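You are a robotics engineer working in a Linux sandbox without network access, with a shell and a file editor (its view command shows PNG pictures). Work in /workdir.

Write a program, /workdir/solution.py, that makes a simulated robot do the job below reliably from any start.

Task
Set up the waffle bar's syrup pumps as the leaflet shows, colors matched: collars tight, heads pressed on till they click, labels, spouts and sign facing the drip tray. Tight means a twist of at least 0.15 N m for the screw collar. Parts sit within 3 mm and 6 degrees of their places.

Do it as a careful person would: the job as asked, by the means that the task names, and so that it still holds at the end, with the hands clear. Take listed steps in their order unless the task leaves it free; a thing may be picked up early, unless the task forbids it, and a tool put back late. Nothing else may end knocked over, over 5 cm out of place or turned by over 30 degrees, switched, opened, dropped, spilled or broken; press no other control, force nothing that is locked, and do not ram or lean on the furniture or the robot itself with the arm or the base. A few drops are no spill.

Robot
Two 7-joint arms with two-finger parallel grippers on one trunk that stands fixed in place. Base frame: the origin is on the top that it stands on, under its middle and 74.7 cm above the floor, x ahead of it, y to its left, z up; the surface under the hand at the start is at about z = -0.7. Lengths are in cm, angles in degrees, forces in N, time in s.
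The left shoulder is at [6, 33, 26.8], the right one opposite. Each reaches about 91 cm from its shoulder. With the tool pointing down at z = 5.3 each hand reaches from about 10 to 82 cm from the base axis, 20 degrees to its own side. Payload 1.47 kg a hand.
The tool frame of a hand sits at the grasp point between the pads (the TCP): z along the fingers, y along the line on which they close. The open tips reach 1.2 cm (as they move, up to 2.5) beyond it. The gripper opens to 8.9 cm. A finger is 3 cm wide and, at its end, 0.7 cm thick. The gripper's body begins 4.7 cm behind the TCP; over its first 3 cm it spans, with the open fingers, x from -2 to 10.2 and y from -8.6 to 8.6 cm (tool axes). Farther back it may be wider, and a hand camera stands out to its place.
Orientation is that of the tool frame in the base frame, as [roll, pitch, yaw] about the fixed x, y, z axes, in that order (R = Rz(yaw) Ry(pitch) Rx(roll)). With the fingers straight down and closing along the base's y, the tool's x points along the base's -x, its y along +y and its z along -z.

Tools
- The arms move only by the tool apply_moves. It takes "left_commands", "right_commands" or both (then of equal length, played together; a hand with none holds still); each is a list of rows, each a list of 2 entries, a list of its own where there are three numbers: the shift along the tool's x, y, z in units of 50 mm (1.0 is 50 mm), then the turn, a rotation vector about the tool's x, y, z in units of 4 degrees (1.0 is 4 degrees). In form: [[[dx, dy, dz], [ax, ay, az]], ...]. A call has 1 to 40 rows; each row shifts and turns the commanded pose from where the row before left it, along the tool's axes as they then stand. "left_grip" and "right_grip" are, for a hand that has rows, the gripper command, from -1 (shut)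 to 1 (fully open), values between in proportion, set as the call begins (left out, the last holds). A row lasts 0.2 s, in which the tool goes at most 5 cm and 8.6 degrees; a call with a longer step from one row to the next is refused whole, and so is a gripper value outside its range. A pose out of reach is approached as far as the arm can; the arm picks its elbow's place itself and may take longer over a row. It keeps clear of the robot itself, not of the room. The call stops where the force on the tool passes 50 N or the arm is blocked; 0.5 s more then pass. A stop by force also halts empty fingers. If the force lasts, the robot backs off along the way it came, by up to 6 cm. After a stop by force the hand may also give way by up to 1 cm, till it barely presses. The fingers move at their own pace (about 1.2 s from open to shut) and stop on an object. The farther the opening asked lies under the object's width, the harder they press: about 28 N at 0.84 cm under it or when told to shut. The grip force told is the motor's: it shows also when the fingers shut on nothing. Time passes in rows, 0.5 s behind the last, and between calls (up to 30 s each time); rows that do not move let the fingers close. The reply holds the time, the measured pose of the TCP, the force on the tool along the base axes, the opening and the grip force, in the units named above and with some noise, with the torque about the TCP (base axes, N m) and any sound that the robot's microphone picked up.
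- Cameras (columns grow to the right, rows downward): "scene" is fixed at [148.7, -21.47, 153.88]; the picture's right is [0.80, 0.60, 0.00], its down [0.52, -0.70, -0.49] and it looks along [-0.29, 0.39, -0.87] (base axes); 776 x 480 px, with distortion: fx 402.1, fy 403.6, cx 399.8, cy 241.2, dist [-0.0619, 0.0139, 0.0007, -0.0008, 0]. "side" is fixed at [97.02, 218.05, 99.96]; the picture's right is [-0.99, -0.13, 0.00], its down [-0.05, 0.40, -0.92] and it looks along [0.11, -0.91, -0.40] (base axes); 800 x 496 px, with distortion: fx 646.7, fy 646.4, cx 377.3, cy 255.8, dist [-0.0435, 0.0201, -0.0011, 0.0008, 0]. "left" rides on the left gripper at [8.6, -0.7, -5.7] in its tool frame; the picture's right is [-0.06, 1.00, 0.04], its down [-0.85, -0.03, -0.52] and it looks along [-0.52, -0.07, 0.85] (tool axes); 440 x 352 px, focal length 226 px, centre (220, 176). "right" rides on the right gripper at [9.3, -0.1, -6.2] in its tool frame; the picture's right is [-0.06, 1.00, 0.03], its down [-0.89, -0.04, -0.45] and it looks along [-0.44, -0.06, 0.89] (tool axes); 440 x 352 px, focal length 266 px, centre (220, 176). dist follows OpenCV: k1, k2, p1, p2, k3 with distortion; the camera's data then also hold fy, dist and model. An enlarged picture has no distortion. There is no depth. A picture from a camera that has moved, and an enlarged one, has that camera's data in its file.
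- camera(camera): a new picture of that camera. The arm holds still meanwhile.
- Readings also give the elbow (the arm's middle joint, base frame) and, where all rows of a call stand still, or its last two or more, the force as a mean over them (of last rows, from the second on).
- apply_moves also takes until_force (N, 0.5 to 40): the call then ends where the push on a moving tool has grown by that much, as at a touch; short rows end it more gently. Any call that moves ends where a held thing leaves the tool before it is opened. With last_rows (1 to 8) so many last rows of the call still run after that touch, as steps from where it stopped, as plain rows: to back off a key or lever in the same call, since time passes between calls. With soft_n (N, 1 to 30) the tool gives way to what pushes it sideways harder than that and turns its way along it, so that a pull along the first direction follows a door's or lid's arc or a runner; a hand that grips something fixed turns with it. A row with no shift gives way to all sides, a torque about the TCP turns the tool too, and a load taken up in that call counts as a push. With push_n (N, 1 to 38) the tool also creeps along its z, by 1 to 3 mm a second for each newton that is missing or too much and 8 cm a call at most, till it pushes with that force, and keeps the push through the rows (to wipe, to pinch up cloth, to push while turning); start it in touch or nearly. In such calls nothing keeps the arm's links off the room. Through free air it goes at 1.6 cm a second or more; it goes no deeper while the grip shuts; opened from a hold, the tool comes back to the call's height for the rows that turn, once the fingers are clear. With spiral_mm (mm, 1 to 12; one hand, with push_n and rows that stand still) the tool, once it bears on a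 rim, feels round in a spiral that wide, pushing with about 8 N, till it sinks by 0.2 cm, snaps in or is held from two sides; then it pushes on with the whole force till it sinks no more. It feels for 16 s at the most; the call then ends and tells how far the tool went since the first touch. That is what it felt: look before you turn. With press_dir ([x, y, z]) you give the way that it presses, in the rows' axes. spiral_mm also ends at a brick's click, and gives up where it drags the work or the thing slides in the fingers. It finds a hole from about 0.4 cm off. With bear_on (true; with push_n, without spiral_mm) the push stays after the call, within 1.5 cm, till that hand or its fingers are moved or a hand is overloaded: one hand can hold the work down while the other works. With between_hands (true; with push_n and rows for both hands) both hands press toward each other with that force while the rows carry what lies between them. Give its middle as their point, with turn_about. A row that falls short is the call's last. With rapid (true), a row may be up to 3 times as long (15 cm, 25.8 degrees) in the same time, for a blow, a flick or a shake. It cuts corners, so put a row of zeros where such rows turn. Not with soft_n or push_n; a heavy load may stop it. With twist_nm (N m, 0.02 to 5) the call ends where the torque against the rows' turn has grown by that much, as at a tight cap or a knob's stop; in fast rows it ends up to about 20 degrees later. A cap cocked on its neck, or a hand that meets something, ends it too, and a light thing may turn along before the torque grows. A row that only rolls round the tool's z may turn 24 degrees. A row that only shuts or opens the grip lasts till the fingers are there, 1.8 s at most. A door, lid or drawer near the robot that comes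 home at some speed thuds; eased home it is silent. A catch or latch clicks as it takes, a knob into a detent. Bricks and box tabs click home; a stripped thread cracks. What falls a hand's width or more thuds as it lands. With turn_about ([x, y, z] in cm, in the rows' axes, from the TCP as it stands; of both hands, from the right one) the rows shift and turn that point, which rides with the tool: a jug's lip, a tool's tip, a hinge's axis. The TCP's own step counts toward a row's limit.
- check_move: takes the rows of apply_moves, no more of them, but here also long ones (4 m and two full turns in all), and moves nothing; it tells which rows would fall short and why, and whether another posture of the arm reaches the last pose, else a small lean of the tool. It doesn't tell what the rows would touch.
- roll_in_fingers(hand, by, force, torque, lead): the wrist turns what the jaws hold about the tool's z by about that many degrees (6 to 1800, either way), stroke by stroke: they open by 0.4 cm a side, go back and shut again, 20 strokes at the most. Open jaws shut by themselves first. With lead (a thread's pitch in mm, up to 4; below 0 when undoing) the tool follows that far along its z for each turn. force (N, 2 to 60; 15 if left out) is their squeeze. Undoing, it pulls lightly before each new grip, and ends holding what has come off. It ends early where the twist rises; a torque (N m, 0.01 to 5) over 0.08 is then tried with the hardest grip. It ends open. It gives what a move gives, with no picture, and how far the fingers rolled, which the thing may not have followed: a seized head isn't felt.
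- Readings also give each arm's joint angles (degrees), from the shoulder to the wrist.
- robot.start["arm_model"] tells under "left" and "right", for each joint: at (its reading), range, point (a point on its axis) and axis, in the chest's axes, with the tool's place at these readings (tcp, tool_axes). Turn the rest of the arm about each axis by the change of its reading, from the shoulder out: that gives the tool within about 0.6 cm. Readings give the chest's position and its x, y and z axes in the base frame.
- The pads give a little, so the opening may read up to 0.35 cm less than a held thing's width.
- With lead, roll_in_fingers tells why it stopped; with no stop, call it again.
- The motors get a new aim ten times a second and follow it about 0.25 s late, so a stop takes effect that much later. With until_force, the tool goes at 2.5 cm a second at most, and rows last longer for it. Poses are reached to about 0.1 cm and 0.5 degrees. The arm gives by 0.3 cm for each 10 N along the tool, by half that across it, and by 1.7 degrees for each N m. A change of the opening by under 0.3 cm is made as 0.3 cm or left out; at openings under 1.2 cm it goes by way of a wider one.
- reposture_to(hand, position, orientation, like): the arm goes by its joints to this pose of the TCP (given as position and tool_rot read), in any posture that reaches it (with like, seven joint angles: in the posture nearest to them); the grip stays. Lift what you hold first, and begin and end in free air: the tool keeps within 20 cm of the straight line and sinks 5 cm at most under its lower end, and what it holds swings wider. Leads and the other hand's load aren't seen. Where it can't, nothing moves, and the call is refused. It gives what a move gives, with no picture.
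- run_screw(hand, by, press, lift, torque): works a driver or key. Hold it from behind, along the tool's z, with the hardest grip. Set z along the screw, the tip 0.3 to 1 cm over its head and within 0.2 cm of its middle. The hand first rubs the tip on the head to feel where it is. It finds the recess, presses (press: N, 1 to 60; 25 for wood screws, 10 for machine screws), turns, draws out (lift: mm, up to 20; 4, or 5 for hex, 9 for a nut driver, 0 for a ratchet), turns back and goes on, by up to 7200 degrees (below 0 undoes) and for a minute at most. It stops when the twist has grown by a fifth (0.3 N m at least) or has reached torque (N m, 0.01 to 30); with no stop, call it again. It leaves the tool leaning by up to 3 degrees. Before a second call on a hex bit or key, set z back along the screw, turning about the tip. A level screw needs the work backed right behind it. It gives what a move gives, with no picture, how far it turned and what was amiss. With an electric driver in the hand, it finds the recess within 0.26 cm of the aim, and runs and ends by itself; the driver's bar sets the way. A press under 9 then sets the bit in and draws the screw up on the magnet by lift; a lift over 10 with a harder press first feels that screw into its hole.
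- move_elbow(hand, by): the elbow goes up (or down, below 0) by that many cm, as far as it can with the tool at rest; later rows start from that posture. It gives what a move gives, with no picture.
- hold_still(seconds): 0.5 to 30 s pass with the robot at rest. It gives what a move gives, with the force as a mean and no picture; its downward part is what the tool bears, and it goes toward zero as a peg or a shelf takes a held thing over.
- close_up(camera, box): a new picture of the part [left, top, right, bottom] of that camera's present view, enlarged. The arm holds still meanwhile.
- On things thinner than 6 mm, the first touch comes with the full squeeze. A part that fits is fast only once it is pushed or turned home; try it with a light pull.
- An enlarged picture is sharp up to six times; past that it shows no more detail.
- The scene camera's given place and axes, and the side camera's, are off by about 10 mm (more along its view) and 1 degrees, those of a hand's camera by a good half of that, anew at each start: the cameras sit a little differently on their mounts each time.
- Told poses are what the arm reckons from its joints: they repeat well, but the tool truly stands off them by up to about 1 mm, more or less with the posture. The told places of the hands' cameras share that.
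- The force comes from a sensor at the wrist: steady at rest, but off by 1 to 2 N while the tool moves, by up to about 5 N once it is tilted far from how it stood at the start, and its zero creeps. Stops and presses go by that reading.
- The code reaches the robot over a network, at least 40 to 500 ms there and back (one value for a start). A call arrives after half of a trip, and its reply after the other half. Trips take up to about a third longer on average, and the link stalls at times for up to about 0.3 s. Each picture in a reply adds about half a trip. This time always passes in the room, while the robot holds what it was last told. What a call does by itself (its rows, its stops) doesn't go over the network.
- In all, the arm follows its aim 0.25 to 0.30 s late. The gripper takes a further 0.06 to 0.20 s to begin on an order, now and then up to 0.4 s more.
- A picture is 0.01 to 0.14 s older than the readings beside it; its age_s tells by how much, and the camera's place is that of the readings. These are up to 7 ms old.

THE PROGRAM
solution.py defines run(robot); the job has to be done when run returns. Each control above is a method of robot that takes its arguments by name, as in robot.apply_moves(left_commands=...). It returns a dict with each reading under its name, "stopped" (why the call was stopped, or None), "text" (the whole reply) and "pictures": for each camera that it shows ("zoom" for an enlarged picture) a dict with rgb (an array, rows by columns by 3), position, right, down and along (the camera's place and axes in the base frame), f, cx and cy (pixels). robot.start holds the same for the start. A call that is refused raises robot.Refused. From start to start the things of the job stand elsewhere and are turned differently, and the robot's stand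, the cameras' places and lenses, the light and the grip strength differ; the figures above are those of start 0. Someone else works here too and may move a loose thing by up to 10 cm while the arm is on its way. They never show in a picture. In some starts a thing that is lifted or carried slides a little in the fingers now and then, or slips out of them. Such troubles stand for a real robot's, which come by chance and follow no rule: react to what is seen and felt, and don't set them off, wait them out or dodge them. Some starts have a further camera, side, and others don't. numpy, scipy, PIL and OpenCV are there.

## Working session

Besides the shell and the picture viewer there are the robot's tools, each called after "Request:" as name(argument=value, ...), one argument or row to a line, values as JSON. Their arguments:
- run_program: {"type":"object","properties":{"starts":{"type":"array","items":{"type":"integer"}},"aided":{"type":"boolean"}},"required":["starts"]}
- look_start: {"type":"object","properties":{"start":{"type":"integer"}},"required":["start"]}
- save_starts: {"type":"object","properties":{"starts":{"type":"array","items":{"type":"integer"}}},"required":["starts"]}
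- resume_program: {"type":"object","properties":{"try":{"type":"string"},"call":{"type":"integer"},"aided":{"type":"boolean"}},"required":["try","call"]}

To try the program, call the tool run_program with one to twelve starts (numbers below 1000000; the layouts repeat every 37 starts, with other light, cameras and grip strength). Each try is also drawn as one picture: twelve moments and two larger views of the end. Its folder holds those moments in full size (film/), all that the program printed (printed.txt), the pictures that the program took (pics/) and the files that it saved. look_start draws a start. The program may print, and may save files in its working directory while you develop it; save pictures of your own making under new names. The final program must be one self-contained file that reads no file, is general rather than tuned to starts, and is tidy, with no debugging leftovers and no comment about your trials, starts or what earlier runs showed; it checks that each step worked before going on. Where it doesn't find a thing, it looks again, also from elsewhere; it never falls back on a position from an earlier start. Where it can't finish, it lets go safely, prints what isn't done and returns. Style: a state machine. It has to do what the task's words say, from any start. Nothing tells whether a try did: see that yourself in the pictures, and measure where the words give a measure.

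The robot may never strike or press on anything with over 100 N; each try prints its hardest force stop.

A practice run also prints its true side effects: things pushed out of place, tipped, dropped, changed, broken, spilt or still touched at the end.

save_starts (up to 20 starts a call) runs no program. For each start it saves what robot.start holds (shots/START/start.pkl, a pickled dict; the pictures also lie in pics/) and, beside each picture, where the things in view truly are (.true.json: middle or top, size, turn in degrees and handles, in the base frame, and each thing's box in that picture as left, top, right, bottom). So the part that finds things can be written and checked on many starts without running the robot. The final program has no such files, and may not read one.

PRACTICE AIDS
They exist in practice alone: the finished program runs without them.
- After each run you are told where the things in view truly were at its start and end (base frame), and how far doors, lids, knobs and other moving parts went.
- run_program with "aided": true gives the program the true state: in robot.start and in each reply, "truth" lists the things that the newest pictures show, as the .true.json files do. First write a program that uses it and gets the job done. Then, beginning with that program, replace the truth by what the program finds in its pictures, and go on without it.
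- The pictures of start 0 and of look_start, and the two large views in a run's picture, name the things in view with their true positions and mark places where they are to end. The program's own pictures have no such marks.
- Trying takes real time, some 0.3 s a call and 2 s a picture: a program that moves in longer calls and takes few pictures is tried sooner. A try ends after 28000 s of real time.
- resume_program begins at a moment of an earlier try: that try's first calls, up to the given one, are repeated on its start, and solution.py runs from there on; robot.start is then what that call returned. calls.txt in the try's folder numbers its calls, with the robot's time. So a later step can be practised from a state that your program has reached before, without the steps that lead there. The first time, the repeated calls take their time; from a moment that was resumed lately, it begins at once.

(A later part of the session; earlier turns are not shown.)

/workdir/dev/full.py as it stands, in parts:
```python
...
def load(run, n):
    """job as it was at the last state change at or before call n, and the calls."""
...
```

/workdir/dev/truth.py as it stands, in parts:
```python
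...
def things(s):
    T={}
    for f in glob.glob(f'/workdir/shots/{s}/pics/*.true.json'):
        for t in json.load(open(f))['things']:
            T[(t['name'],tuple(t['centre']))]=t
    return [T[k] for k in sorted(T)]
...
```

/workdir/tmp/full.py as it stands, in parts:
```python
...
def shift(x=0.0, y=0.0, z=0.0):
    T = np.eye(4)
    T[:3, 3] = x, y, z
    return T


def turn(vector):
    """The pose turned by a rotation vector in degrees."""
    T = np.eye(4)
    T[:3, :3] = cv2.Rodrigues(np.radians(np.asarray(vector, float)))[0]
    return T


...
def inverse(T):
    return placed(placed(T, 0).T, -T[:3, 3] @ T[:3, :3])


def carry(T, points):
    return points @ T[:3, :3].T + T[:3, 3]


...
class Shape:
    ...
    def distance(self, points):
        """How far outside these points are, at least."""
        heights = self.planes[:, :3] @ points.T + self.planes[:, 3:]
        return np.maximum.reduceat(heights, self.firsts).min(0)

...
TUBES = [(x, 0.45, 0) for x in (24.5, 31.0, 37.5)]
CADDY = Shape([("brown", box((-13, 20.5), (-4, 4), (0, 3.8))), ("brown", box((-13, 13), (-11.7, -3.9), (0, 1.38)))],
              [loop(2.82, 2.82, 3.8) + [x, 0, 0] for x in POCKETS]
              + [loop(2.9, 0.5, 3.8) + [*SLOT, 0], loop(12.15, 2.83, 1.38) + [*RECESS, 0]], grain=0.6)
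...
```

```bash
cd /workdir && cat dev/wrap.py dev/full.py dev/sum.py dev/v.py dev/t_slide.py; ls runs | tail -30; du -sh runs
```

```text
# ================= DEV WRAPPER (not part of the final program) =================
import pickle, os, sys, time, traceback, copy
np.set_printoptions(precision=2, suppress=True, linewidth=220)
MID = dict(caddy=(3.75,-3.85,1.9), tray=(0,0,.9), grate=(0,0,.7), sign=(0,0,5), crock=(0,0,4.5), barrel=(0,0,5.1), collar=(0,0,.8), head=(0,-2,1.25), leaflet=(0,0,13.25))
class Dev: fits = []; n = 0; out = None; truth = {}; job = None; t0 = time.time(); pics = 0
def log(*a):
    print(f'{Dev.n:4d}', *a, file=Dev.out or sys.stdout, flush=True)
def pv(T): return f"{T[:3,3].round(2)} z{T[:3,2].round(2)} yaw{np.degrees(np.arctan2(T[1,0],T[0,0])):.1f}"
def terr(name, pose):
    m = carry(pose, np.array(MID[name], float))
    ts = [t for t in Dev.truth.values() if t['name'].split()[-1] == name]
    if not ts: return ''
    t = min(ts, key=lambda t: np.linalg.norm(m - t['centre']))
    return f"ERR{(m - t['centre']).round(2)} tilt {angle(pose[:3,2], Z):.1f}/{t['tilt']} yaw {t['yaw']}"
class Recorder:
    def __init__(self, robot):
        self._r, self.start, self.Refused = robot, robot.start, robot.Refused
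        self._k = 0; self._dump(('start', {}, robot.start))
    def _dump(self, item):
        name, kw, r = item
        if isinstance(r, dict):
            self._rd = {**self.__dict__.get('_rd', {}), **{k: v for k, v in r.items() if k.startswith(('left_', 'right_'))}}; r = {**self._rd, **r}
        if isinstance(r, dict) and r.get('pictures'):
            r = dict(r); r['pictures'] = {k: {**p, 'rgb': cv2.imencode('.jpg', np.ascontiguousarray(p['rgb']), [cv2.IMWRITE_JPEG_QUALITY, 98, cv2.IMWRITE_JPEG_SAMPLING_FACTOR, cv2.IMWRITE_JPEG_SAMPLING_FACTOR_444])[1]} for k, p in r['pictures'].items()}
        with open('calls.pkl', 'ab') as f: pickle.dump((Dev.n, name, kw, r), f)
    def __getattr__(self, name):
        if name.startswith('_'): raise AttributeError(name)
        def call(**kw):
            Dev.n += 1
            opts = {k: (np.round(v, 2).tolist() if not isinstance(v, str) else v) for k, v in kw.items() if 'commands' not in k and k not in ('box', 'like', 'camera', 'hand', 'position', 'orientation')}
            try: r = getattr(self._r, name)(**kw)
            except self.Refused as e:
                log('   REFUSED', name, opts, np.round(kw.get('position', 0), 1), np.round(kw.get('like', 0)), e); self._dump((name, kw, str(e))); raise
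            self._dump((name, kw, r))
            if name == 'close_up':
                Dev.pics += 1; Dev.truth = dict(enumerate(r.get('truth') or []))
                log('   .pic', kw['camera'])
            else:
                side = kw.get('hand') or ('left' if 'left_commands' in kw else 'right')
                extra = {k: v for k, v in r.items() if k not in ('pictures','text','truth','t','chest position','chest axes','arm_model') and not k.startswith(('left_','right_')) and 'joints allow' not in k and v is not None and k != 'stops so far'}
                extra = {k: (v.split('hand): ')[-1].split('; the comm')[0].replace('the force on the tool changed by as much as was asked', 'TOUCH') if isinstance(v, str) else v) for k, v in extra.items() if not k.startswith('stopped in')}
                if name != 'check_move': log('   ' + ('!' if extra or set(opts) - {side + '_grip', 'until_force'} else '.') + side[0], name[:5], len(kw.get(side + '_commands', [])), opts or '', r.get(side + '_position'), r.get(side + '_tool_rot'), 'F', r.get(side + '_force'), 'w', r.get(side + '_gripper_width'), extra or '')
            return r
        return call
def snapshot(job, name):
    st = dict(name=name, n=Dev.n)
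    shapes = {id(k.shape): n for n, k in KINDS.items()}; shapes[id(HOLDERS)] = 'holders'
    class P(pickle.Pickler):
        def persistent_id(self, o):
            if isinstance(o, Shape) and id(o) in shapes: return ('shape', shapes[id(o)])
            if o is job.robot: return ('robot', 0)
            if o is job.arms[0].readings: return ('readings', 0)
            if isinstance(o, View): return ('view', (getattr(o, 'n', 0), job.arms[1].lens is o.lens))
            if isinstance(o, Fitting): return ('fitting', [n for n, f in FITTINGS.items() if f is o][0])
    import types; m = sys.modules.setdefault(Arm.__module__, types.ModuleType(Arm.__module__)); m.__dict__.update({k: globals()[k] for k in ('Thing','Lens','Arm','Chain','Place','Grasp','Shape')})
    import io; b = io.BytesIO(); P(b).dump(job.__dict__); st['job'] = b.getvalue()
    with open('states.pkl', 'ab') as f: pickle.dump(st, f)
def records(path):
    out = []
    with open(path, 'rb') as f:
        while True:
            try: out.append(pickle.load(f))
            except Exception: return out
            if isinstance(out[-1], tuple) and isinstance(out[-1][3], dict) and 'left_position' not in out[-1][3]:
                out[-1][3].update({k: v for k, v in [o for o in out[:-1] if isinstance(o[3], dict)][-1][3].items() if k.startswith(('left_', 'right_'))})
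def decode(r):
    if isinstance(r, dict) and r.get('pictures'):
        r = dict(r); r['pictures'] = {k: {**p, 'rgb': cv2.imdecode(p['rgb'], 1)} for k, p in r['pictures'].items()}
    return r
def view_of(rec, arm):
    n, name, kw, r = rec; r = decode(r); side = kw['camera']
    v = View(r['pictures']['zoom'], arm.lens, arm.mount, r[side+'_gripper_width']); v.n = n; v.truth = r.get('truth'); return v
def restore(folder, n, robot, readings):
    import io
    st = [s for s in records(folder + '/states.pkl') if s['n'] <= n]
    st = [s for s in st if s['n'] == st[-1]['n']][0]
    calls = {c[0]: c for c in records(folder + '/calls.pkl')}; views = []
    class U(pickle.Unpickler):
        def find_class(self, module, name):
            return globals()[name] if name in ('Thing','Lens','Arm','Chain','Place','Grasp','Shape') else super().find_class(module, name)
        def persistent_load(self, p):
            k, v = p
            if k == 'view':
                if v[0] not in calls: return None
                views.append((View.__new__(View), v)); return views[-1][0]
            return {'shape': lambda: HOLDERS if v == 'holders' else KINDS[v].shape, 'robot': lambda: robot, 'readings': lambda: readings, 'fitting': lambda: FITTINGS[v]}[k]()
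    job = Job.__new__(Job); job.__dict__.update(U(io.BytesIO(st['job'])).load())
    for v, (k, left) in views: v.__dict__.update(view_of(calls[k], job.arms[int(left)]).__dict__)
    Dev.job = job
    return job, st
def spy(owner, name, after):
    f = owner[name] if isinstance(owner, dict) else getattr(owner, name)
    def g(*a, **k):
        t = time.process_time(); r = f(*a, **k); after(r, time.process_time() - t, *a, **k); return r
    if isinstance(owner, dict): owner[name] = g
    else: setattr(owner, name, g)
def state_spy(name):
    f = getattr(Job, name)
    def g(self):
        log(f'== {name} [{self.place and self.place.title}] {self.arm.side} {time.time() - Dev.t0:.0f}s')
        if Dev.out: snapshot(self, name)
        try: return f(self)
        except Trouble as e: log('TROUBLE', e); raise
        except Exception as e: log('TROUBLE EXC', traceback.format_exc()); raise
    setattr(Job, name, g)
for _n in 'survey read_labels choose seek trace locate plan pick carry_over insert tighten press check recover finish hand_over put_down inspect take_stock'.split():
    if hasattr(Job, _n): state_spy(_n)
def _search(r, t, name, colour, *a, **k):
    d = distinct(r)[:4]
    log(' search', name, colour or '', [round(float(s), 2) for s, _ in d], pv(r[0][1]) if r else '', terr(name, r[0][1]) if r else '', f'{t:.1f}s')
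spy(globals(), 'search', _search)
spy(globals(), 'plan_pick', lambda r, t, arm, part, *a: log(' plan_pick', arm.side, f'{r[0]:.1f}', r[1] and pv(part.pose @ r[1].pose), r[2], f'{t:.1f}s'))
spy(globals(), 'marked_way', lambda r, t, *a: log(' marked', None if r is None else pv(r)))
spy(Arm, 'shoot', lambda r, t, *a: setattr(r, 'n', Dev.n))
spy(Arm, 'travel', lambda r, t, *a: t > 3 and log(' slow travel', f'{t:.1f}s'))
spy(Job, 'refine', lambda r, t, self, part, *a: log(' refine', part.name, pv(part.pose), terr(part.name, part.pose)))
spy(Job, 'review_hold', lambda r, t, self, *a: log(' hold', 'SLID' if r else '', Dev.fits[-19][0], max(Dev.fits[-18:], key=lambda f: f[0]), 'vs grasp', (self.arm.hold @ self.grasp.pose)[:3,3].round(2), turn_between(np.eye(4), self.arm.hold @ self.grasp.pose).round(1), terr(self.arm.held.name, self.arm.held.pose)))
spy(Job, 'above_seat', lambda r, t, *a: log(' above', round(r, 2)))
spy(Place, 'misfit', lambda r, t, *a: log(' misfit', np.round(r, 2)))
def _fit(r, t, shape, pose, views, *a, **k):
    who = sys._getframe(2).f_code.co_name
    if who == '<genexpr>': who = sys._getframe(3).f_code.co_name
    if who == 'review_hold': Dev.fits = Dev.fits[-30:] + [(round(float(r[1]), 2), round(float(shape.stray(r[0], views[0].fingers.pose @ Dev.job.arm.hold)), 2))]
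    elif who == 'follow_caddy': log('   caddy', len(views), f'share {r[1]:.2f}', (r[0] - pose)[:2,3].round(2), f'{gap(pose, r[0])[1]:.1f} stray {CADDY.stray(pose, r[0]):.2f}', terr('caddy', r[0]))
    elif who not in ('search', 'refine'): log('   fit', who, len(views), f'share {r[1]:.2f}', (carry(r[0], shape.middle) - carry(pose, shape.middle)).round(2), f'{gap(pose, r[0])[1]:.1f}')
spy(globals(), 'fit', _fit)
def run(robot):
    Dev.out = open('trace.txt', 'w')
    if RESUME: Dev.n = RESUME[1]
    robot = Recorder(robot)
    try:
        if RESUME:
            job, st = restore('/workdir/runs/' + RESUME[0], RESUME[1], robot, dict(robot.start))
            first = getattr(job, RESUME[2] if len(RESUME) > 2 else st['name'])
            def once(): del job.survey; return first
            job.survey = once
        else: job = Job(robot)
        Dev.job = job
        job.run()
    except Exception:
        log(traceback.format_exc()); print(traceback.format_exc()[-600:])
    import resource
    print(f'mem {resource.getrusage(0).ru_maxrss // 1024} calls {Dev.n} pics {Dev.pics} real {time.time() - Dev.t0:.0f}s cpu {time.process_time():.0f}s')
"""src + dev wrapper, importable offline."""
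import glob, sys
sys.path.insert(0,'/workdir')
_src = '\n'.join(open(f).read() for f in sorted(glob.glob('/workdir/src/p*.py'))) + '\nRESUME=None\n' + open('/workdir/dev/wrap.py').read()
open('/workdir/tmp/full.py','w').write(_src)
exec(compile(_src, '/workdir/tmp/full.py', 'exec'))
Dev.out = None; _log = log
def log(*a):
    if Dev.out: _log(*a)
from dev.mont import montage
def draw(view, things, others=(), scale=2, colour=(0,255,0)):
    im = cv2.resize(view.rgb, None, fx=scale, fy=scale, interpolation=cv2.INTER_CUBIC)
    for t in things:
        w = view.outline(t.shape, t.pose, [o for o in others if o is not t])
        for p in view.project(carry(t.pose, t.shape.points[w]))[0] * scale - 0.5:
            cv2.circle(im, tuple((p * 16).astype(int)), 12, colour, -1, cv2.LINE_AA, 4)
    return im
def load(run, n):
    """job as it was at the last state change at or before call n, and the calls."""
    folder = '/workdir/runs/' + run
    calls = {c[0]: c for c in records(folder + '/calls.pkl')}
    st = [s for s in records(folder + '/states.pkl') if s['n'] <= n][-1]
    readings = {}
    for k in sorted(calls):
        if k <= st['n'] and isinstance(calls[k][3], dict): readings.update(calls[k][3])
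    job, st = restore(folder, n, None, readings)
    return job, calls, st
def pics(job, calls, a, b):
    return [view_of(calls[k], job.arms[calls[k][2]['camera'] == 'left']) for k in sorted(calls) if a <= k <= b and calls[k][1] == 'close_up']
"""python dev/sum.py 'glob': one compact report per run"""
import sys, glob, re
for d in sorted(glob.glob('/workdir/runs/'+sys.argv[1])):
    try: L=open(d+'/trace.txt').read().splitlines()
    except OSError: continue
    out=[]; place=state=''; t=''
    for i,l in enumerate(L):
        m=re.match(r' *(\d+) == (\w+) \[(.*)\] (\w+) (\d+s)',l)
        if m:
            state,place,t=m[2],m[3].replace(" pump's",""),m[5]
            if state in('seek','hand_over','put_down'): out.append(f'{m[1]} {place}: {state}')
        elif 'TROUBLE' in l: out.append(f'{l.split()[0]} {place}/{state}: {l.split("TROUBLE")[1][:90]}'+(' '+[x for x in L[i+1:i+60] if 'Error' in x][0][:150] if 'EXC' in l and any('Error' in x for x in L[i+1:i+60]) else ''))
        elif 'SLID' in l: out.append(f'{l.split()[0]} {place}: {l.split("hold")[1][:130]}')
        elif 'REFUSED' in l: out.append(f'{l.split()[0]} {place}/{state}: REFUSED {l[-70:]}')
        elif 'spiral_mm' in l: out.append(f'{l.split()[0]} {place}: spiral')
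        elif re.search('leant|thud|left the tool|crack|50 N|blocked',l): out.append(f'{l.split()[0]} {place}/{state}: {l[l.rfind("{"):][:150]}')
    try: P=open(d+'/printed.txt').read().strip().splitlines()[-2:]
    except OSError: P=[f'... at {place}/{state} {t}']
    print('#',d.split('/')[-1],*P); 
    for o in out[:int(sys.argv[2]) if len(sys.argv)>2 else 25]: print('   ',o)
"""python -m dev.v RUN a b [n] [scale] [raw]: pictures of calls a..b with the things as known at call n (default b)."""
from dev.full import *
run, a, b = sys.argv[1], int(sys.argv[2]), int(sys.argv[3])
n = int(sys.argv[4]) if len(sys.argv) > 4 else b
sc = float(sys.argv[5]) if len(sys.argv) > 5 else 1
job, calls, st = load(run, n); V = pics(job, calls, a, b)
T = [] if len(sys.argv) > 6 else job.things
montage([draw(v, T, T) for v in V], min(len(V), int(4 / sc)), 'tmp/m.png', [v.n for v in V], sc / 2)
"""true in-hand offsets at each review_hold picture"""
from dev.full import *
import re
for r in sorted(glob.glob('runs/'+sys.argv[1])):
    L=open(r+'/trace.txt').read().splitlines(); calls={c[0]:c for c in records(r+'/calls.pkl')}; cur=None; out=[]
    for l in L:
        m=re.match(r' *(\d+) == (\w+) \[(.*)\] (\w+)',l)
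        if m:
            name=m[3].split()[-1]
            if m[2] in('pick','hand_over'): cur=None
        elif re.match(r' *\d+  hold',l):
            n=int(l.split()[0]); _,_,kw,rep=calls[n]; side=kw['camera']
            T=shift(*rep[side+'_position']); T[:3,:3]=Rotation.from_euler('xyz',rep[side+'_tool_rot'],degrees=True).as_matrix()
            ts=[t for t in rep.get('truth') or [] if t['name'].endswith(name)]
            if not ts: continue
            t=min(ts,key=lambda t:np.linalg.norm(t['centre']-T[:3,3])); P=inverse(T)@shift(*t['centre'])@turn(t['yaw']*Z)@turn(t['tilt']*X)
            if cur is None:
                k=max(k for k in calls if k<n and calls[k][1]=='close_up'); g=max(k for k in calls if k<n and calls[k][2].get(side+'_grip')==-1)
                rg=calls[g][3]; G=shift(*rg[side+'_position']); G[:3,:3]=Rotation.from_euler('xyz',rg[side+'_tool_rot'],degrees=True).as_matrix()
                ts=[t for t in calls[k][3]['truth'] if t['name'].endswith(name)]
                if not ts: cur=P; continue
                t0=min(ts,key=lambda t:np.linalg.norm(t['centre']-G[:3,3])); cur=inverse(G)@shift(*t0['centre'])@turn(t0['yaw']*Z)@turn(t0['tilt']*X); w='lift'
            else: w='carry'
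            d=P[:3,3]-cur[:3,3]; a=np.degrees(np.cross(cur[:3,2],P[:3,2]))
            if np.linalg.norm(d[[0,2]])>.2 or np.linalg.norm(a)>2.5: print(r[-3:],n,name,w,d.round(2),a.round(0),'g',(-T[2,:3]).round(1),'w',rep[side+'_gripper_width'])
            cur=P
010_start9
011_start1
012_start0
013_start0
014_start0
015_start0
016_start1
017_start0
017_start3
018_start0
018_start3
019_start0
020_start0
021_start0
022_start111
022_start112
022_start113
022_start115
022_start116
022_start117
022_start118
022_start120
023_start111
023_start112
023_start113
023_start115
023_start116
023_start117
023_start118
023_start120
1.4G	runs
```

```bash
cd /workdir
for s in 118 116 120; do echo "## $s"; grep -n "== insert \[.*head\]" runs/023_start$s/trace.txt | head -3; done; awk '$1>=468 && $1<=490' runs/023_start118/trace.txt | cut -c1-220
```

```text
## 118
794: 470 == insert [orange pump's head] left 1614s
859: 510 == insert [blue pump's head] left 1776s
924: 550 == insert [red pump's head] left 1941s
## 116
867: 510 == insert [orange pump's head] left 1933s
930: 548 == insert [blue pump's head] left 2077s
996: 589 == insert [red pump's head] left 2281s
## 120
792: 472 == insert [orange pump's head] right 1719s
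889: 534 == insert [blue pump's head] left 2011s
958: 576 == insert [red pump's head] left 2143s
 468    .pic left
 468    caddy 1 share 0.72 [-0.01  0.  ] 0.2 stray 0.06 ERR[0.02 0.02 0.01] tilt 0.0/0 yaw 88.0
 469    .pic left
 469  hold  0.39 (0.43, 0.24) vs grasp [-0.01  0.   -0.07] [0. 0. 0.] ERR[ 0.02 -0.1   0.09] tilt 0.1/0 yaw 88.0
 470    .l apply 3 {'until_force': 5} [40.02, -3.65, 18.18] [179.9, 0.0, -1.4] F [0.5, 0.6, -0.2] w 2.75 
 470 == insert [orange pump's head] left 1614s
 471    !l apply 23 {'until_force': 4} [40.11, -3.71, 17.08] [179.9, 0.0, -1.4] F [0.6, 0.8, 0.5] w 2.75 {'stopped': 'TOUCH'}
 471  above 1.05
 471  above 1.05
 472    !l apply 32 {'until_force': 18} [40.13, -3.76, 16.54] [179.6, -0.3, -1.4] F [0.6, 0.2, 0.4] w 2.75 {'stopped': 'TOUCH'}
 473    .l apply 1 {'left_grip': 0.11} [40.02, -3.69, 16.53] [-179.9, -0.2, -1.4] F [0.6, 0.8, -0.5] w 4.92 
 474    .l apply 5  [39.99, -3.65, 21.54] [-179.9, -0.2, -1.4] F [0.6, 0.8, -0.2] w 4.92 
 474 == press [orange pump's head] left 1648s
 475    .l apply 1 {'left_grip': -1.0} [40.01, -3.66, 21.52] [-179.9, -0.2, -1.3] F [0.5, 0.9, -0.2] w 0.0 
 476    .l repos 0  [40.09, -3.67, 20.36] [-179.8, -0.1, 0.2] F [0.7, 0.8, -0.2] w 0.0 
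 477    !l apply 21 {'until_force': 4} [40.14, -3.71, 18.14] [-179.8, -0.1, 0.2] F [0.3, 0.8, 0.6] w 0.0 {'stopped': 'TOUCH'}
 478    !l apply 38 {'until_force': 30} [40.15, -3.85, 18.07] [-180.0, -0.2, 0.2] F [0.4, 1.3, 1.2] w 0.0 {'stopped': 'TOUCH'}
 479    .l apply 38 {'until_force': 40} [40.18, -3.92, 18.02] [179.6, -0.3, 0.2] F [-8.8, 9.4, 31.6] w 0.0 
 480    !l apply 20 {'until_force': 40} [40.21, -3.96, 17.64] [179.5, -0.4, 0.2] F [-0.4, 1.7, 1.8] w 0.0 {'stopped': 'the force on the tool passed its limit at 65 N (the readings are from after the stop)', 'heard': 'sna
 481    .l apply 5  [40.12, -3.74, 22.34] [179.9, -0.3, 0.1] F [0.2, 1.0, -0.5] w 0.0 
 481 == check [orange pump's head] left 1725s
 482    .l apply 1  [40.13, -3.72, 22.29] [-180.0, -0.3, 0.2] F [0.2, 0.9, -0.6] w 0.0 
 483    .l apply 1 {'left_grip': 1.0} [40.13, -3.73, 22.29] [-180.0, -0.3, 0.2] F [0.2, 0.9, -0.5] w 8.85 
 484    .l repos 0  [47.3, -4.26, 24.25] [-176.4, 14.7, 3.0] F [0.5, 1.0, -0.5] w 8.85 
 485    .pic left
 486    .pic left
 487    .l repos 0  [40.22, -9.07, 24.3] [-176.3, 14.6, -96.8] F [0.7, 0.7, -0.3] w 8.85 
 488    .pic left
 489    .pic left
 489    caddy 2 share 0.66 [ 0.03 -0.04] 0.1 stray 0.07 
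 489  search head orange [0.92] [40.24 -3.97 12.75] z[-0.    0.05  1.  ] yaw88.3 ERR[-0.06  0.03  0.01] tilt 2.7/1 yaw 88.0 0.1s
 489  refine head [40.24 -3.9  12.75] z[-0.  0.  1.] yaw88.7 ERR[-0.06  0.05 -0.  ] tilt 0.0/1 yaw 88.0
 489  misfit [0.27 0.01 0.2 ]
 489 == choose [orange pump's head] left 1735s
 489 == locate [blue pump's head] left 1735s
 490    .l repos 0  [59.25, 2.29, 14.0] [-176.1, 14.8, -156.9] F [0.4, 1.2, -0.4] w 8.85 
```

```bash
cd /workdir && for s in 111 112 115 116 117 118 120; do echo "## $s"; grep -E "snap|until_force': (18|30|40)" runs/023_start$s/trace.txt | sed -E 's/apply [0-9]+//; s/until_force//' | cut -c1-200 | head -12; done
```

```text
## 111
 596    .l  {'': 18} [42.51, -4.39, 16.15] [-179.9, 0.1, -175.1] F [-3.7, 2.5, 14.9] w 2.76 
 602    !l  {'': 30} [42.57, -4.49, 17.36] [-179.6, 0.3, -179.9] F [-5.3, 5.0, 22.8] w 0.0 {'heard': 'snap'}
 635    !l  {'': 18} [41.74, 4.09, 16.22] [-180.0, -0.1, 4.7] F [-0.1, -0.6, -0.4] w 2.76 {'stopped': 'TOUCH'}
 641    !l  {'': 30} [41.89, 3.94, 17.37] [179.7, -0.4, -0.1] F [-6.9, 4.4, 24.3] w 0.0 {'heard': 'snap'}
 674    !l  {'': 18} [41.14, 12.62, 15.96] [-179.8, 0.0, 4.7] F [-0.1, -0.5, -2.7] w 2.76 {'stopped': 'TOUCH', 'heard': 'snap'}
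## 112
 649    .l  {'': 18} [38.92, -13.79, 15.81] [-179.8, 1.0, 173.3] F [-3.6, 4.3, 14.9] w 2.76 
 655    !l  {'': 30} [38.95, -13.87, 17.21] [-179.7, 0.1, 179.9] F [-4.7, 5.6, 21.9] w 0.0 {'heard': 'snap'}
 691    !l  {'': 18} [40.65, -5.32, 15.58] [-179.4, 6.8, 174.1] F [-0.4, 0.7, 1.0] w 2.76 {'stopped': 'TOUCH'}
 697    !l  {'': 30} [40.65, -5.52, 17.62] [-179.5, -0.2, -179.9] F [-0.7, 1.5, 2.8] w 0.0 {'stopped': 'TOUCH'}
 698    .l  {'': 40} [40.78, -5.78, 17.62] [-179.1, -0.2, -180.0] F [-7.8, 9.4, 32.9] w 0.0 
 699    !l  {'': 40} [40.8, -5.88, 17.35] [-178.9, -0.3, 179.8] F [-1.7, 2.7, 5.0] w 0.0 {'stopped': 'the force on the tool passed its limit at 86 N (the readings are from after the stop)', 'heard': '
## 115
 568    !l  {'': 18} [41.99, -8.02, 16.13] [-179.6, 3.4, 174.0] F [-0.6, 0.5, 0.4] w 2.75 {'stopped': 'TOUCH'}
 574    !l  {'': 30} [41.91, -8.14, 17.5] [-179.6, 0.4, 179.8] F [-6.2, 6.2, 22.0] w 0.0 {'heard': 'snap'}
 607    .l  {'': 18} [43.12, 0.34, 16.21] [179.7, -2.0, -5.9] F [-4.3, 2.9, 16.1] w 2.75 
 613    !l  {'': 30} [43.19, 0.35, 17.5] [179.7, -0.3, -0.1] F [-6.2, 5.3, 23.1] w 0.0 {'heard': 'snap'}
 645    .l  {'': 18} [44.13, 8.86, 16.25] [179.8, 1.4, -5.4] F [-3.9, 2.6, 17.3] w 2.75 
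 651    !l  {'': 30} [43.98, 8.87, 17.89] [179.8, 0.1, 0.1] F [-0.6, -0.4, 1.0] w 0.0 {'stopped': 'TOUCH'}
 652    !l  {'': 40} [44.05, 8.82, 17.5] [179.6, -0.2, 0.2] F [-7.4, 4.8, 26.9] w 0.0 {'heard': 'snap'}
## 116
 512    .l  {'': 18} [41.88, -11.7, 15.89] [179.9, -0.2, -1.1] F [-3.3, 2.2, 15.0] w 2.76 
 518    !l  {'': 30} [41.85, -11.74, 17.16] [179.5, -0.4, -0.1] F [-6.7, 4.4, 22.5] w 0.0 {'heard': 'snap'}
 550    .l  {'': 18} [42.05, -3.29, 15.95] [-179.8, 0.1, 179.0] F [-4.5, 3.5, 16.6] w 2.76 
 556    !l  {'': 30} [42.07, -3.25, 17.63] [-179.8, 0.0, -179.9] F [-0.5, -1.6, 2.0] w 0.0 {'stopped': 'TOUCH'}
 557    .l  {'': 40} [42.09, -3.38, 17.54] [-179.4, 0.5, -180.0] F [-7.3, 4.7, 31.0] w 0.0 
 558    !l  {'': 40} [42.04, -3.43, 17.19] [-179.4, 0.3, -180.0] F [-2.8, 0.0, 4.1] w 0.0 {'stopped': 'the force on the tool passed its limit at 60 N (the readings are from after the stop)', 'heard': 
 591    .l  {'': 18} [42.25, 5.29, 15.89] [179.7, -0.1, -1.0] F [-5.0, 2.0, 16.5] w 2.76 
 597    !l  {'': 30} [42.25, 5.2, 17.15] [179.9, -0.2, -0.1] F [-8.8, 4.1, 27.0] w 0.0 {'heard': 'snap'}
## 117
 552    .l  {'': 18} [41.28, -13.83, 16.34] [-179.6, 6.7, 175.4] F [-3.3, 5.0, 16.9] w 2.77 
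 558    !l  {'': 30} [41.56, -13.81, 17.4] [-179.7, 0.1, 180.0] F [-2.9, 5.6, 20.1] w 0.0 {'heard': 'snap'}
 591    .l  {'': 18} [42.33, -5.31, 16.25] [-179.8, 0.4, 175.5] F [-3.9, 4.5, 16.1] w 2.77 
 597    !l  {'': 30} [42.32, -5.3, 17.87] [180.0, 0.0, 180.0] F [-0.5, 1.2, 2.3] w 0.0 {'stopped': 'TOUCH'}
 598    !l  {'': 40} [42.29, -5.28, 17.45] [180.0, 0.0, 180.0] F [-0.3, 0.8, 1.9] w 0.0 {'stopped': 'the force on the tool passed its limit at 50 N (the readings are from after the stop)', 'heard': 's
 635    !l  {'': 18} [43.13, 3.24, 16.26] [179.6, 2.0, -4.1] F [-0.3, 0.3, 1.3] w 2.77 {'stopped': 'TOUCH'}
 641    !l  {'': 30} [42.7, 3.15, 17.75] [-179.9, 0.1, -0.1] F [-0.1, 0.1, 1.1] w 0.0 {'stopped': 'TOUCH'}
 642    !l  {'': 40} [42.8, 3.19, 17.46] [179.8, -0.3, -0.1] F [-7.7, 7.3, 28.8] w 0.0 {'heard': 'snap'}
## 118
 472    !l  {'': 18} [40.13, -3.76, 16.54] [179.6, -0.3, -1.4] F [0.6, 0.2, 0.4] w 2.75 {'stopped': 'TOUCH'}
 478    !l  {'': 30} [40.15, -3.85, 18.07] [-180.0, -0.2, 0.2] F [0.4, 1.3, 1.2] w 0.0 {'stopped': 'TOUCH'}
 479    .l  {'': 40} [40.18, -3.92, 18.02] [179.6, -0.3, 0.2] F [-8.8, 9.4, 31.6] w 0.0 
 480    !l  {'': 40} [40.21, -3.96, 17.64] [179.5, -0.4, 0.2] F [-0.4, 1.7, 1.8] w 0.0 {'stopped': 'the force on the tool passed its limit at 65 N (the readings are from after the stop)', 'heard': 'sn
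 512    !l  {'': 18} [40.26, 4.69, 16.55] [179.9, -0.4, -1.7] F [1.3, 0.9, 0.7] w 2.75 {'stopped': 'TOUCH'}
 518    !l  {'': 30} [40.42, 4.63, 18.06] [179.9, -0.4, 0.1] F [0.5, 1.2, 0.9] w 0.0 {'stopped': 'TOUCH'}
 519    !l  {'': 40} [40.46, 4.61, 17.62] [179.7, 0.0, 0.1] F [-7.6, 7.9, 27.6] w 0.0 {'heard': 'snap'}
 552    !l  {'': 18} [40.39, 13.21, 16.52] [180.0, -1.5, -1.6] F [1.0, 0.7, -0.9] w 2.75 {'stopped': 'TOUCH'}
 558    !l  {'': 30} [40.66, 13.13, 17.6] [179.8, -0.3, -0.1] F [-5.7, 5.1, 25.1] w 0.0 {'heard': 'snap'}
## 120
 475    !r  {'': 18} [39.16, -12.59, 17.14] [179.3, -6.2, -6.1] F [-0.1, -0.6, 1.3] w 2.81 {'stopped': 'TOUCH'}
 481    !r  {'': 30} [39.53, -12.45, 17.84] [-179.8, -0.2, -0.1] F [-1.6, -0.8, 2.2] w 0.0 {'stopped': 'TOUCH'}
 482    .r  {'': 40} [39.76, -12.28, 17.8] [-179.6, -0.3, -0.1] F [-11.7, -5.9, 35.4] w 0.0 
 483    !r  {'': 40} [39.83, -12.16, 17.85] [-179.6, 0.0, -0.2] F [-2.0, -0.9, 3.3] w 0.0 {'stopped': 'the force on the tool passed its limit at 52 N (the readings are from after the stop)'}
 496    !r  {'': 30} [39.51, -12.93, 17.84] [-179.9, -0.1, -105.1] F [-0.8, -0.8, 1.6] w 0.0 {'stopped': 'TOUCH'}
 497    !r  {'': 40} [39.46, -12.92, 17.43] [-179.7, -0.3, -105.1] F [-1.6, -0.5, 1.7] w 0.0 {'stopped': 'the force on the tool passed its limit at 50 N (the readings are from after the stop)', 'heard
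 536    !l  {'': 18} [39.85, -4.58, 16.13] [-179.6, 5.3, 174.2] F [-1.0, -1.9, 0.3] w 2.77 {'stopped': 'TOUCH'}
 542    !l  {'': 30} [40.17, -4.74, 17.33] [-179.5, 0.0, 179.9] F [-7.3, 5.2, 24.8] w 0.0 {'heard': 'snap'}
 578    !l  {'': 18} [40.88, 3.84, 16.13] [179.9, -2.7, -5.5] F [-0.4, -1.4, 0.9] w 2.77 {'stopped': 'TOUCH'}
 584    !l  {'': 30} [40.95, 3.77, 17.36] [179.7, -0.1, 0.0] F [-6.6, 4.1, 24.4] w 0.0 {'heard': 'snap'}
```

```bash
cd /workdir && export OMP_NUM_THREADS=1 && python -m dev.t_slide '023*' 2>&1 | cut -c1-150; grep -c " hold " runs/023_start11[1-2]/trace.txt; grep " hold " runs/023_start112/trace.txt | cut -c1-170 | tail -22
```

```text
111 192 crock carry [ 0.11  0.01 -0.05] [ 0. -5. -0.] g [-0. -0.  1.] w 5.4
111 385 barrel carry [-0.   -0.06 -0.  ] [-1.  1.  3.] g [0.9 0.  0.4] w 1.4
111 441 barrel carry [-0.04  0.05 -0.14] [ 1. -0.  3.] g [-1.   0.   0.3] w 1.4
112 58 tray carry [0.14 0.06 0.45] [-1.  0.  0.] g [ 0. -0.  1.] w 0.27
112 273 crock carry [ 0.02  0.18 -0.04] [  4. -19.  -0.] g [ 0. -0.  1.] w 5.4
112 305 barrel carry [ 0.22 -0.02  0.08] [ 0.  1. -0.] g [ 0. -0.  1.] w 1.41
112 339 barrel carry [-0.27  0.01 -0.02] [1. 1. 2.] g [-0.8  0.   0.6] w 1.41
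112 351 barrel carry [ 0.4  -0.07  0.23] [-1.  1. -2.] g [0.2 0.  1. ] w 1.41
112 355 barrel carry [-0.07  0.17  0.02] [1. 5. 1.] g [-0.8  0.   0.6] w 1.41
112 390 barrel carry [-0.04 -0.07  0.05] [-2.  1. -3.] g [-0.8  0.   0.6] w 1.41
112 425 barrel carry [-0.21 -0.05 -0.06] [ 2. -0.  3.] g [-0.8  0.   0.6] w 1.41
112 605 collar carry [-0.24 -0.06 -0.07] [-0.  0. -0.] g [-0.  0.  1.] w 3.75
112 684 head carry [ 0.15 -0.09 -0.11] [ 0.  5. -0.] g [0.1 0.  1. ] w 2.76
112 687 head carry [ 0.05  0.1  -0.02] [ 0.  6. -0.] g [ 0.1 -0.   1. ] w 2.76
112 730 head carry [-0.02 -0.08 -0.01] [-0. -6. -0.] g [-0.1  0.   1. ] w 2.79
113 209 crock carry [ 0.01  0.04 -0.08] [ 0. -6. -0.] g [-0.1  0.   1. ] w 5.39
113 276 crock carry [-0.08 -0.08  0.5 ] [ 1. -1.  0.] g [-0.  0.  1.] w 5.39
113 315 barrel carry [ 0.06  0.02 -0.08] [-0. -3. -0.] g [-0.7  0.   0.7] w 1.4
113 349 barrel carry [-0.04 -0.02  0.11] [ 27.   5. -20.] g [ 0.6 -0.   0.8] w 1.36
113 352 barrel carry [-0.03 -0.01 -0.06] [ 1. -5. -1.] g [ 0.5 -0.   0.9] w 1.36
115 163 crock carry [ 0.03 -0.02 -0.03] [-2. -2.  1.] g [ 0.2 -0.   1. ] w 5.4
115 333 barrel carry [-0.    0.01  0.12] [ 0. 29.  3.] g [0.3 0.  0.9] w 1.41
115 337 barrel carry [ 0.07  0.02 -0.07] [ 1. 10.  2.] g [-1.   0.   0.3] w 1.41
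115 564 head carry [ 0.15 -0.07 -0.09] [ 0.  6. -0.] g [0.1 0.  1. ] w 2.75
115 604 head carry [-0.04  0.03 -0.  ] [ 0. -3.  0.] g [-0. -0.  1.] w 2.75
116 130 grate carry [0.21 0.02 0.  ] [-0.  2. -0.] g [-0. -0.  1.] w 5.41
116 135 grate carry [-0.21 -0.06 -0.03] [ 1. -0.  0.] g [-0.  0.  1.] w 5.41
116 234 crock carry [ 0.1  -0.13 -0.08] [10.  9. -3.] g [0.2 0.  1. ] w 5.41
116 332 barrel lift [-0.07  0.21  0.09] [6. 1. 8.] g [0.5 0.1 0.8] w 1.4
116 337 barrel carry [-0.05 -0.1  -0.11] [-12.  -1. -17.] g [-0.8 -0.   0.6] w 1.4
117 64 tray carry [0.01 0.07 0.57] [-2.  0. -0.] g [-0. -0.  1.] w 0.27
117 155 crock carry [0.06 0.08 0.31] [ 1.  0. -0.] g [ 0.3 -0.   1. ] w 5.4
117 160 crock carry [-0.03  0.02 -0.03] [ 2. -3. -0.] g [0.2 0.  1. ] w 5.4
117 228 crock carry [0.09 0.02 0.47] [5. 1. 0.] g [-0. -0.  1.] w 5.4
117 233 crock carry [-0.09 -0.04 -0.09] [-0. -4. -0.] g [-0.  0.  1.] w 5.4
117 305 barrel lift [-0.22  0.11  0.08] [-1. -0. -1.] g [ 0.6 -0.   0.8] w 1.41
117 347 barrel carry [-0.04 -0.02 -0.01] [-9. -1. -9.] g [-0.7 -0.   0.7] w 1.41
117 381 barrel carry [-0.03 -0.11  0.01] [-7. 18. 14.] g [0.9 0.  0.4] w 1.41
117 549 head carry [-0.02  0.03 -0.09] [ 0. 12. -0.] g [0.1 0.  1. ] w 2.77
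118 159 crock carry [ 0.05 -0.1   0.07] [ 2. -2. -0.] g [0.2 0.  1. ] w 5.45
118 317 barrel carry [0.   0.09 0.01] [  4.   7. -10.] g [ 0.9 -0.   0.4] w 1.4
118 389 collar carry [ 0.02 -0.05 -0.17] [-4. -1. -0.] g [-0.  0.  1.] w 3.75
120 159 crock carry [-0.04 -0.06 -0.03] [ -0. -14.   0.] g [0.4 0.  0.9] w 5.38
120 193 crock carry [ 0.06  0.09 -0.1 ] [ 0. -6.  0.] g [-0.1 -0.   1. ] w 5.38
120 261 barrel carry [-0.   -0.05 -0.02] [ 1.  3. -2.] g [ 0.8 -0.   0.5] w 1.4
120 296 barrel carry [ 0.03 -0.03  0.08] [ 3.  1. -8.] g [ 0.9 -0.   0.4] w 1.4
120 455 head lift [0.01 0.02 3.55] [0. 2. 0.] g [ 1.   0.3 -0. ] w 1.91
120 467 head carry [ 3.38 -0.97  0.64] [4. 5. 0.] g [-0.7  0.7 -0.1] w 2.81
120 471 head carry [ 0.02 -0.    0.03] [-3.  3. -1.] g [-0.1  0.   1. ] w 2.81
120 533 head carry [ 0.06 -0.05 -0.1 ] [-0. 10.  0.] g [0.1 0.  1. ] w 2.77
120 575 head carry [-0.04  0.   -0.05] [ 0. -6. -0.] g [-0. -0.  1.] w 2.77
runs/023_start111/trace.txt:32
runs/023_start112/trace.txt:38
 339  hold  0.31 (0.36, 0.01) vs grasp [-0.88 -0.03 -0.1 ] [ 0.   9.8 -0.7] ERR[ 0.34  0.22 -0.25] tilt 0.0/9 yaw 128.0
 351  hold  0.03 (0.41, 0.14) vs grasp [-0.88 -0.03 -0.1 ] [ 0.   9.8 -0.7] ERR[ 0.43 -0.01 -0.16] tilt 67.3/75 yaw -104.0
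 355  hold SLID 0.07 (0.46, 0.54) vs grasp [-0.33 -0.01 -0.2 ] [ 0.   9.1 -0.3] ERR[0.06 0.13 0.13] tilt 0.7/3 yaw 137.0
 385  hold SLID 0.14 (0.51, 0.18) vs grasp [-0.18 -0.02 -0.14] [-0.   1.8 -0.5] ERR[ 0.02  0.15 -0.04] tilt 79.4/81 yaw 98.0
 390  hold  0.44 (0.6, 0.1) vs grasp [-0.18 -0.02 -0.14] [-0.   1.8 -0.5] ERR[0.01 0.09 0.08] tilt 0.2/1 yaw 88.0
 420  hold SLID 0.29 (0.57, 0.79) vs grasp [-0.69 -0.    0.36] [ 0.   1.1 -0.1] ERR[-0.21  0.82 -0.08] tilt 80.1/81 yaw 23.0
 425  hold SLID 0.28 (0.43, 0.51) vs grasp [-0.9  -0.03  0.66] [ 0.   2.7 -0.6] ERR[ 0.28  0.21 -0.98] tilt 1.7/1 yaw 160.0
 428  hold  0.41 (0.35, 0.19) vs grasp [-0.9  -0.03  0.66] [ 0.   2.7 -0.6] ERR[ 0.27  0.26 -1.  ] tilt 0.1/3 yaw 159.0
 471  hold SLID 0.09 (0.49, 0.21) vs grasp [ 0.01  0.   -0.24] [ 0. -1.  0.] ERR[0.05 0.09 0.1 ] tilt 1.0/0 yaw 58.0
 476  hold  0.46 (0.45, 0.03) vs grasp [ 0.01  0.   -0.24] [ 0. -1.  0.] ERR[0.1  0.13 0.11] tilt 0.2/1 yaw 28.0
 535  hold SLID 0.09 (0.55, 0.21) vs grasp [-0.01  0.   -0.18] [ 0.  -1.1  0. ] ERR[-0.03  0.06  0.09] tilt 0.9/0 yaw 89.0
 540  hold  0.49 (0.48, 0.01) vs grasp [-0.01  0.   -0.18] [ 0.  -1.1  0. ] ERR[0.1  0.02 0.03] tilt 0.0/1 yaw -151.0
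 600  hold SLID 0.07 (0.5, 0.22) vs grasp [-0.05  0.   -0.23] [ 0.  -1.1  0. ] ERR[-0.04  0.09  0.05] tilt 1.0/0 yaw -178.0
 605  hold  0.49 (0.5, 0.04) vs grasp [-0.05  0.   -0.23] [ 0.  -1.1  0. ] ERR[ 0.09  0.06 -0.03] tilt 0.3/1 yaw -28.0
 641  hold SLID 0.2 (0.44, 0.16) vs grasp [-0.03 -0.01 -0.2 ] [ 0.   0.8 -0.6] ERR[-0.03  0.03 -0.02] tilt 0.9/0 yaw 2.0
 646  hold  0.35 (0.37, 0.1) vs grasp [-0.03 -0.01 -0.2 ] [ 0.   0.8 -0.6] ERR[ 0.15  0.02 -0.04] tilt 0.0/1 yaw 84.0
 680  hold SLID 0.2 (0.43, 0.3) vs grasp [-0.12  0.   -0.3 ] [-0.   3.7  0.1] ERR[ 0.03  0.09 -0.05] tilt 3.7/0 yaw -88.0
 684  hold SLID 0.09 (0.29, 0.23) vs grasp [-0.21  0.   -0.46] [-0.   6.3  0.2] ERR[ 0.13 -0.07 -0.06] tilt 2.7/1 yaw 89.0
 687  hold  0.27 (0.29, 0.05) vs grasp [-0.21  0.   -0.46] [-0.   6.3  0.2] ERR[ 0.12 -0.13 -0.08] tilt 0.1/4 yaw 89.0
 724  hold  0.43 (0.5, 0.37) vs grasp [ 0.    0.   -0.07] [0. 0. 0.] ERR[ 0.04 -0.09 -0.11] tilt 0.2/1 yaw 91.0
 727  hold SLID 0.4 (0.5, 0.39) vs grasp [-0.02  0.   -0.02] [ 0.  -3.4 -0.2] ERR[-0.17 -0.   -0.28] tilt 3.6/1 yaw 84.0
 730  hold  0.53 (0.52, 0.06) vs grasp [-0.02  0.   -0.02] [ 0.  -3.4 -0.2] ERR[-0.15 -0.09 -0.3 ] tilt 0.0/3 yaw 84.0
```

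```bash
cd /workdir && export OMP_NUM_THREADS=1 && cat > dev/t_x.py <<'E'
from dev.full import *
job,calls,st=load('023_start113',482)
print(st['name'],st['n'])
B=inverse(job.board)
for t in job.things: print(t.name,t.colour,carry(B,t.middle).round(2),(B@t.pose)[:3,2].round(2))
print(job.board[:3,3], job.place.part.middle)
E
python -m dev.t_x; cat dev/truth.py; cat > dev/t_y.py <<'E'
from dev.full import *
from dev.truth import things
for s in range(37):
    T=things(s)
    cad=[t for t in T if t['name'].endswith('caddy')][0]
    P=shift(*cad['centre'])@turn(cad['yaw']*Z)@shift(-3.75,3.85,-1.9); B=inverse(P)
    out=[]
    for t in T:
        n=t['name'].split()[-1]
        if n in('collar','head','barrel','crock'):
            p=carry(B,np.array(t['centre'])); d=min(np.linalg.norm(p[:2]-np.array(u[:2])) for u in TUBES); dc=CADDY.distance(p[None])[0]
            if d<(5.5 if n!='barrel' else 4) or dc<3.5: out.append(f"{n}{p.round(1)} t{t['tilt']}")
    print(s,*out)
E
python -m dev.t_y
```

```text
plan 482
caddy None [ 3.75 -3.85  1.9 ] [-0.  0.  1.]
holders None [1.88 0.45 3.28] [-0.  0.  1.]
leaflet None [-1.35 19.28 12.76] [ 0. -0.  1.]
sign None [-31.42   0.59   5.39] [-0.02 -0.01  1.  ]
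grate None [ 0.03 -7.79  2.64] [-0. -0.  1.]
tray None [-0.07 -7.96  1.6 ] [-0. -0.  1.]
head red [ 25.65 -18.72   1.27] [-0.06  0.04  1.  ]
head orange [ 34.27 -18.97   1.23] [-0.04  0.04  1.  ]
head blue [44.94  4.28  1.2 ] [-0.01 -0.08  1.  ]
crock red [8.56 0.04 5.67] [-0. -0.  1.]
crock orange [-8.52 -0.03  5.68] [-0. -0.  1.]
crock blue [0.08 0.03 5.68] [-0. -0.  1.]
collar None [-8.49 -0.04 10.1 ] [-0. -0.  1.]
collar None [28.95  3.56  0.78] [-0. -0.  1.]
collar None [ 0.05 -0.03 10.09] [-0. -0.  1.]
barrel None [8.58 0.04 8.74] [-0. -0.  1.]
barrel None [-8.56 -0.1   8.74] [-0. -0.  1.]
barrel None [0.13 0.03 8.71] [-0. -0.  1.]
[39.9   7.45  0.41] [35.39 36.26  1.19]
import json,glob,pickle,numpy as np
def things(s):
    T={}
    for f in glob.glob(f'/workdir/shots/{s}/pics/*.true.json'):
        for t in json.load(open(f))['things']:
            T[(t['name'],tuple(t['centre']))]=t
    return [T[k] for k in sorted(T)]
def start(s): return pickle.load(open(f'/workdir/shots/{s}/start.pkl','rb'))
0 collar[28.9 -3.1  0.8] t0
1 barrel[33.1 -1.1  5.1] t0
2 barrel[37.2 -2.2  1.1] t81 collar[29.   3.5  0.8] t0 collar[29.9 -4.7  0.8] t0
3 barrel[24.8  4.3  1.1] t81 collar[37.   4.9  0.8] t0
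4 collar[40.9  4.6  0.8] t0Traceback (most recent call last):
  File "<frozen runpy>", line 203, in _run_module_as_main
  File "<frozen runpy>", line 88, in _run_code
  File "/workdir/dev/t_y.py", line 5, in <module>
    cad=[t for t in T if t['name'].endswith('caddy')][0]
        ~~~~~~~~~~~~~~~~~~~~~~~~~~~~~~~~~~~~~~~~~~~~~^^^
IndexError: list index out of range
```

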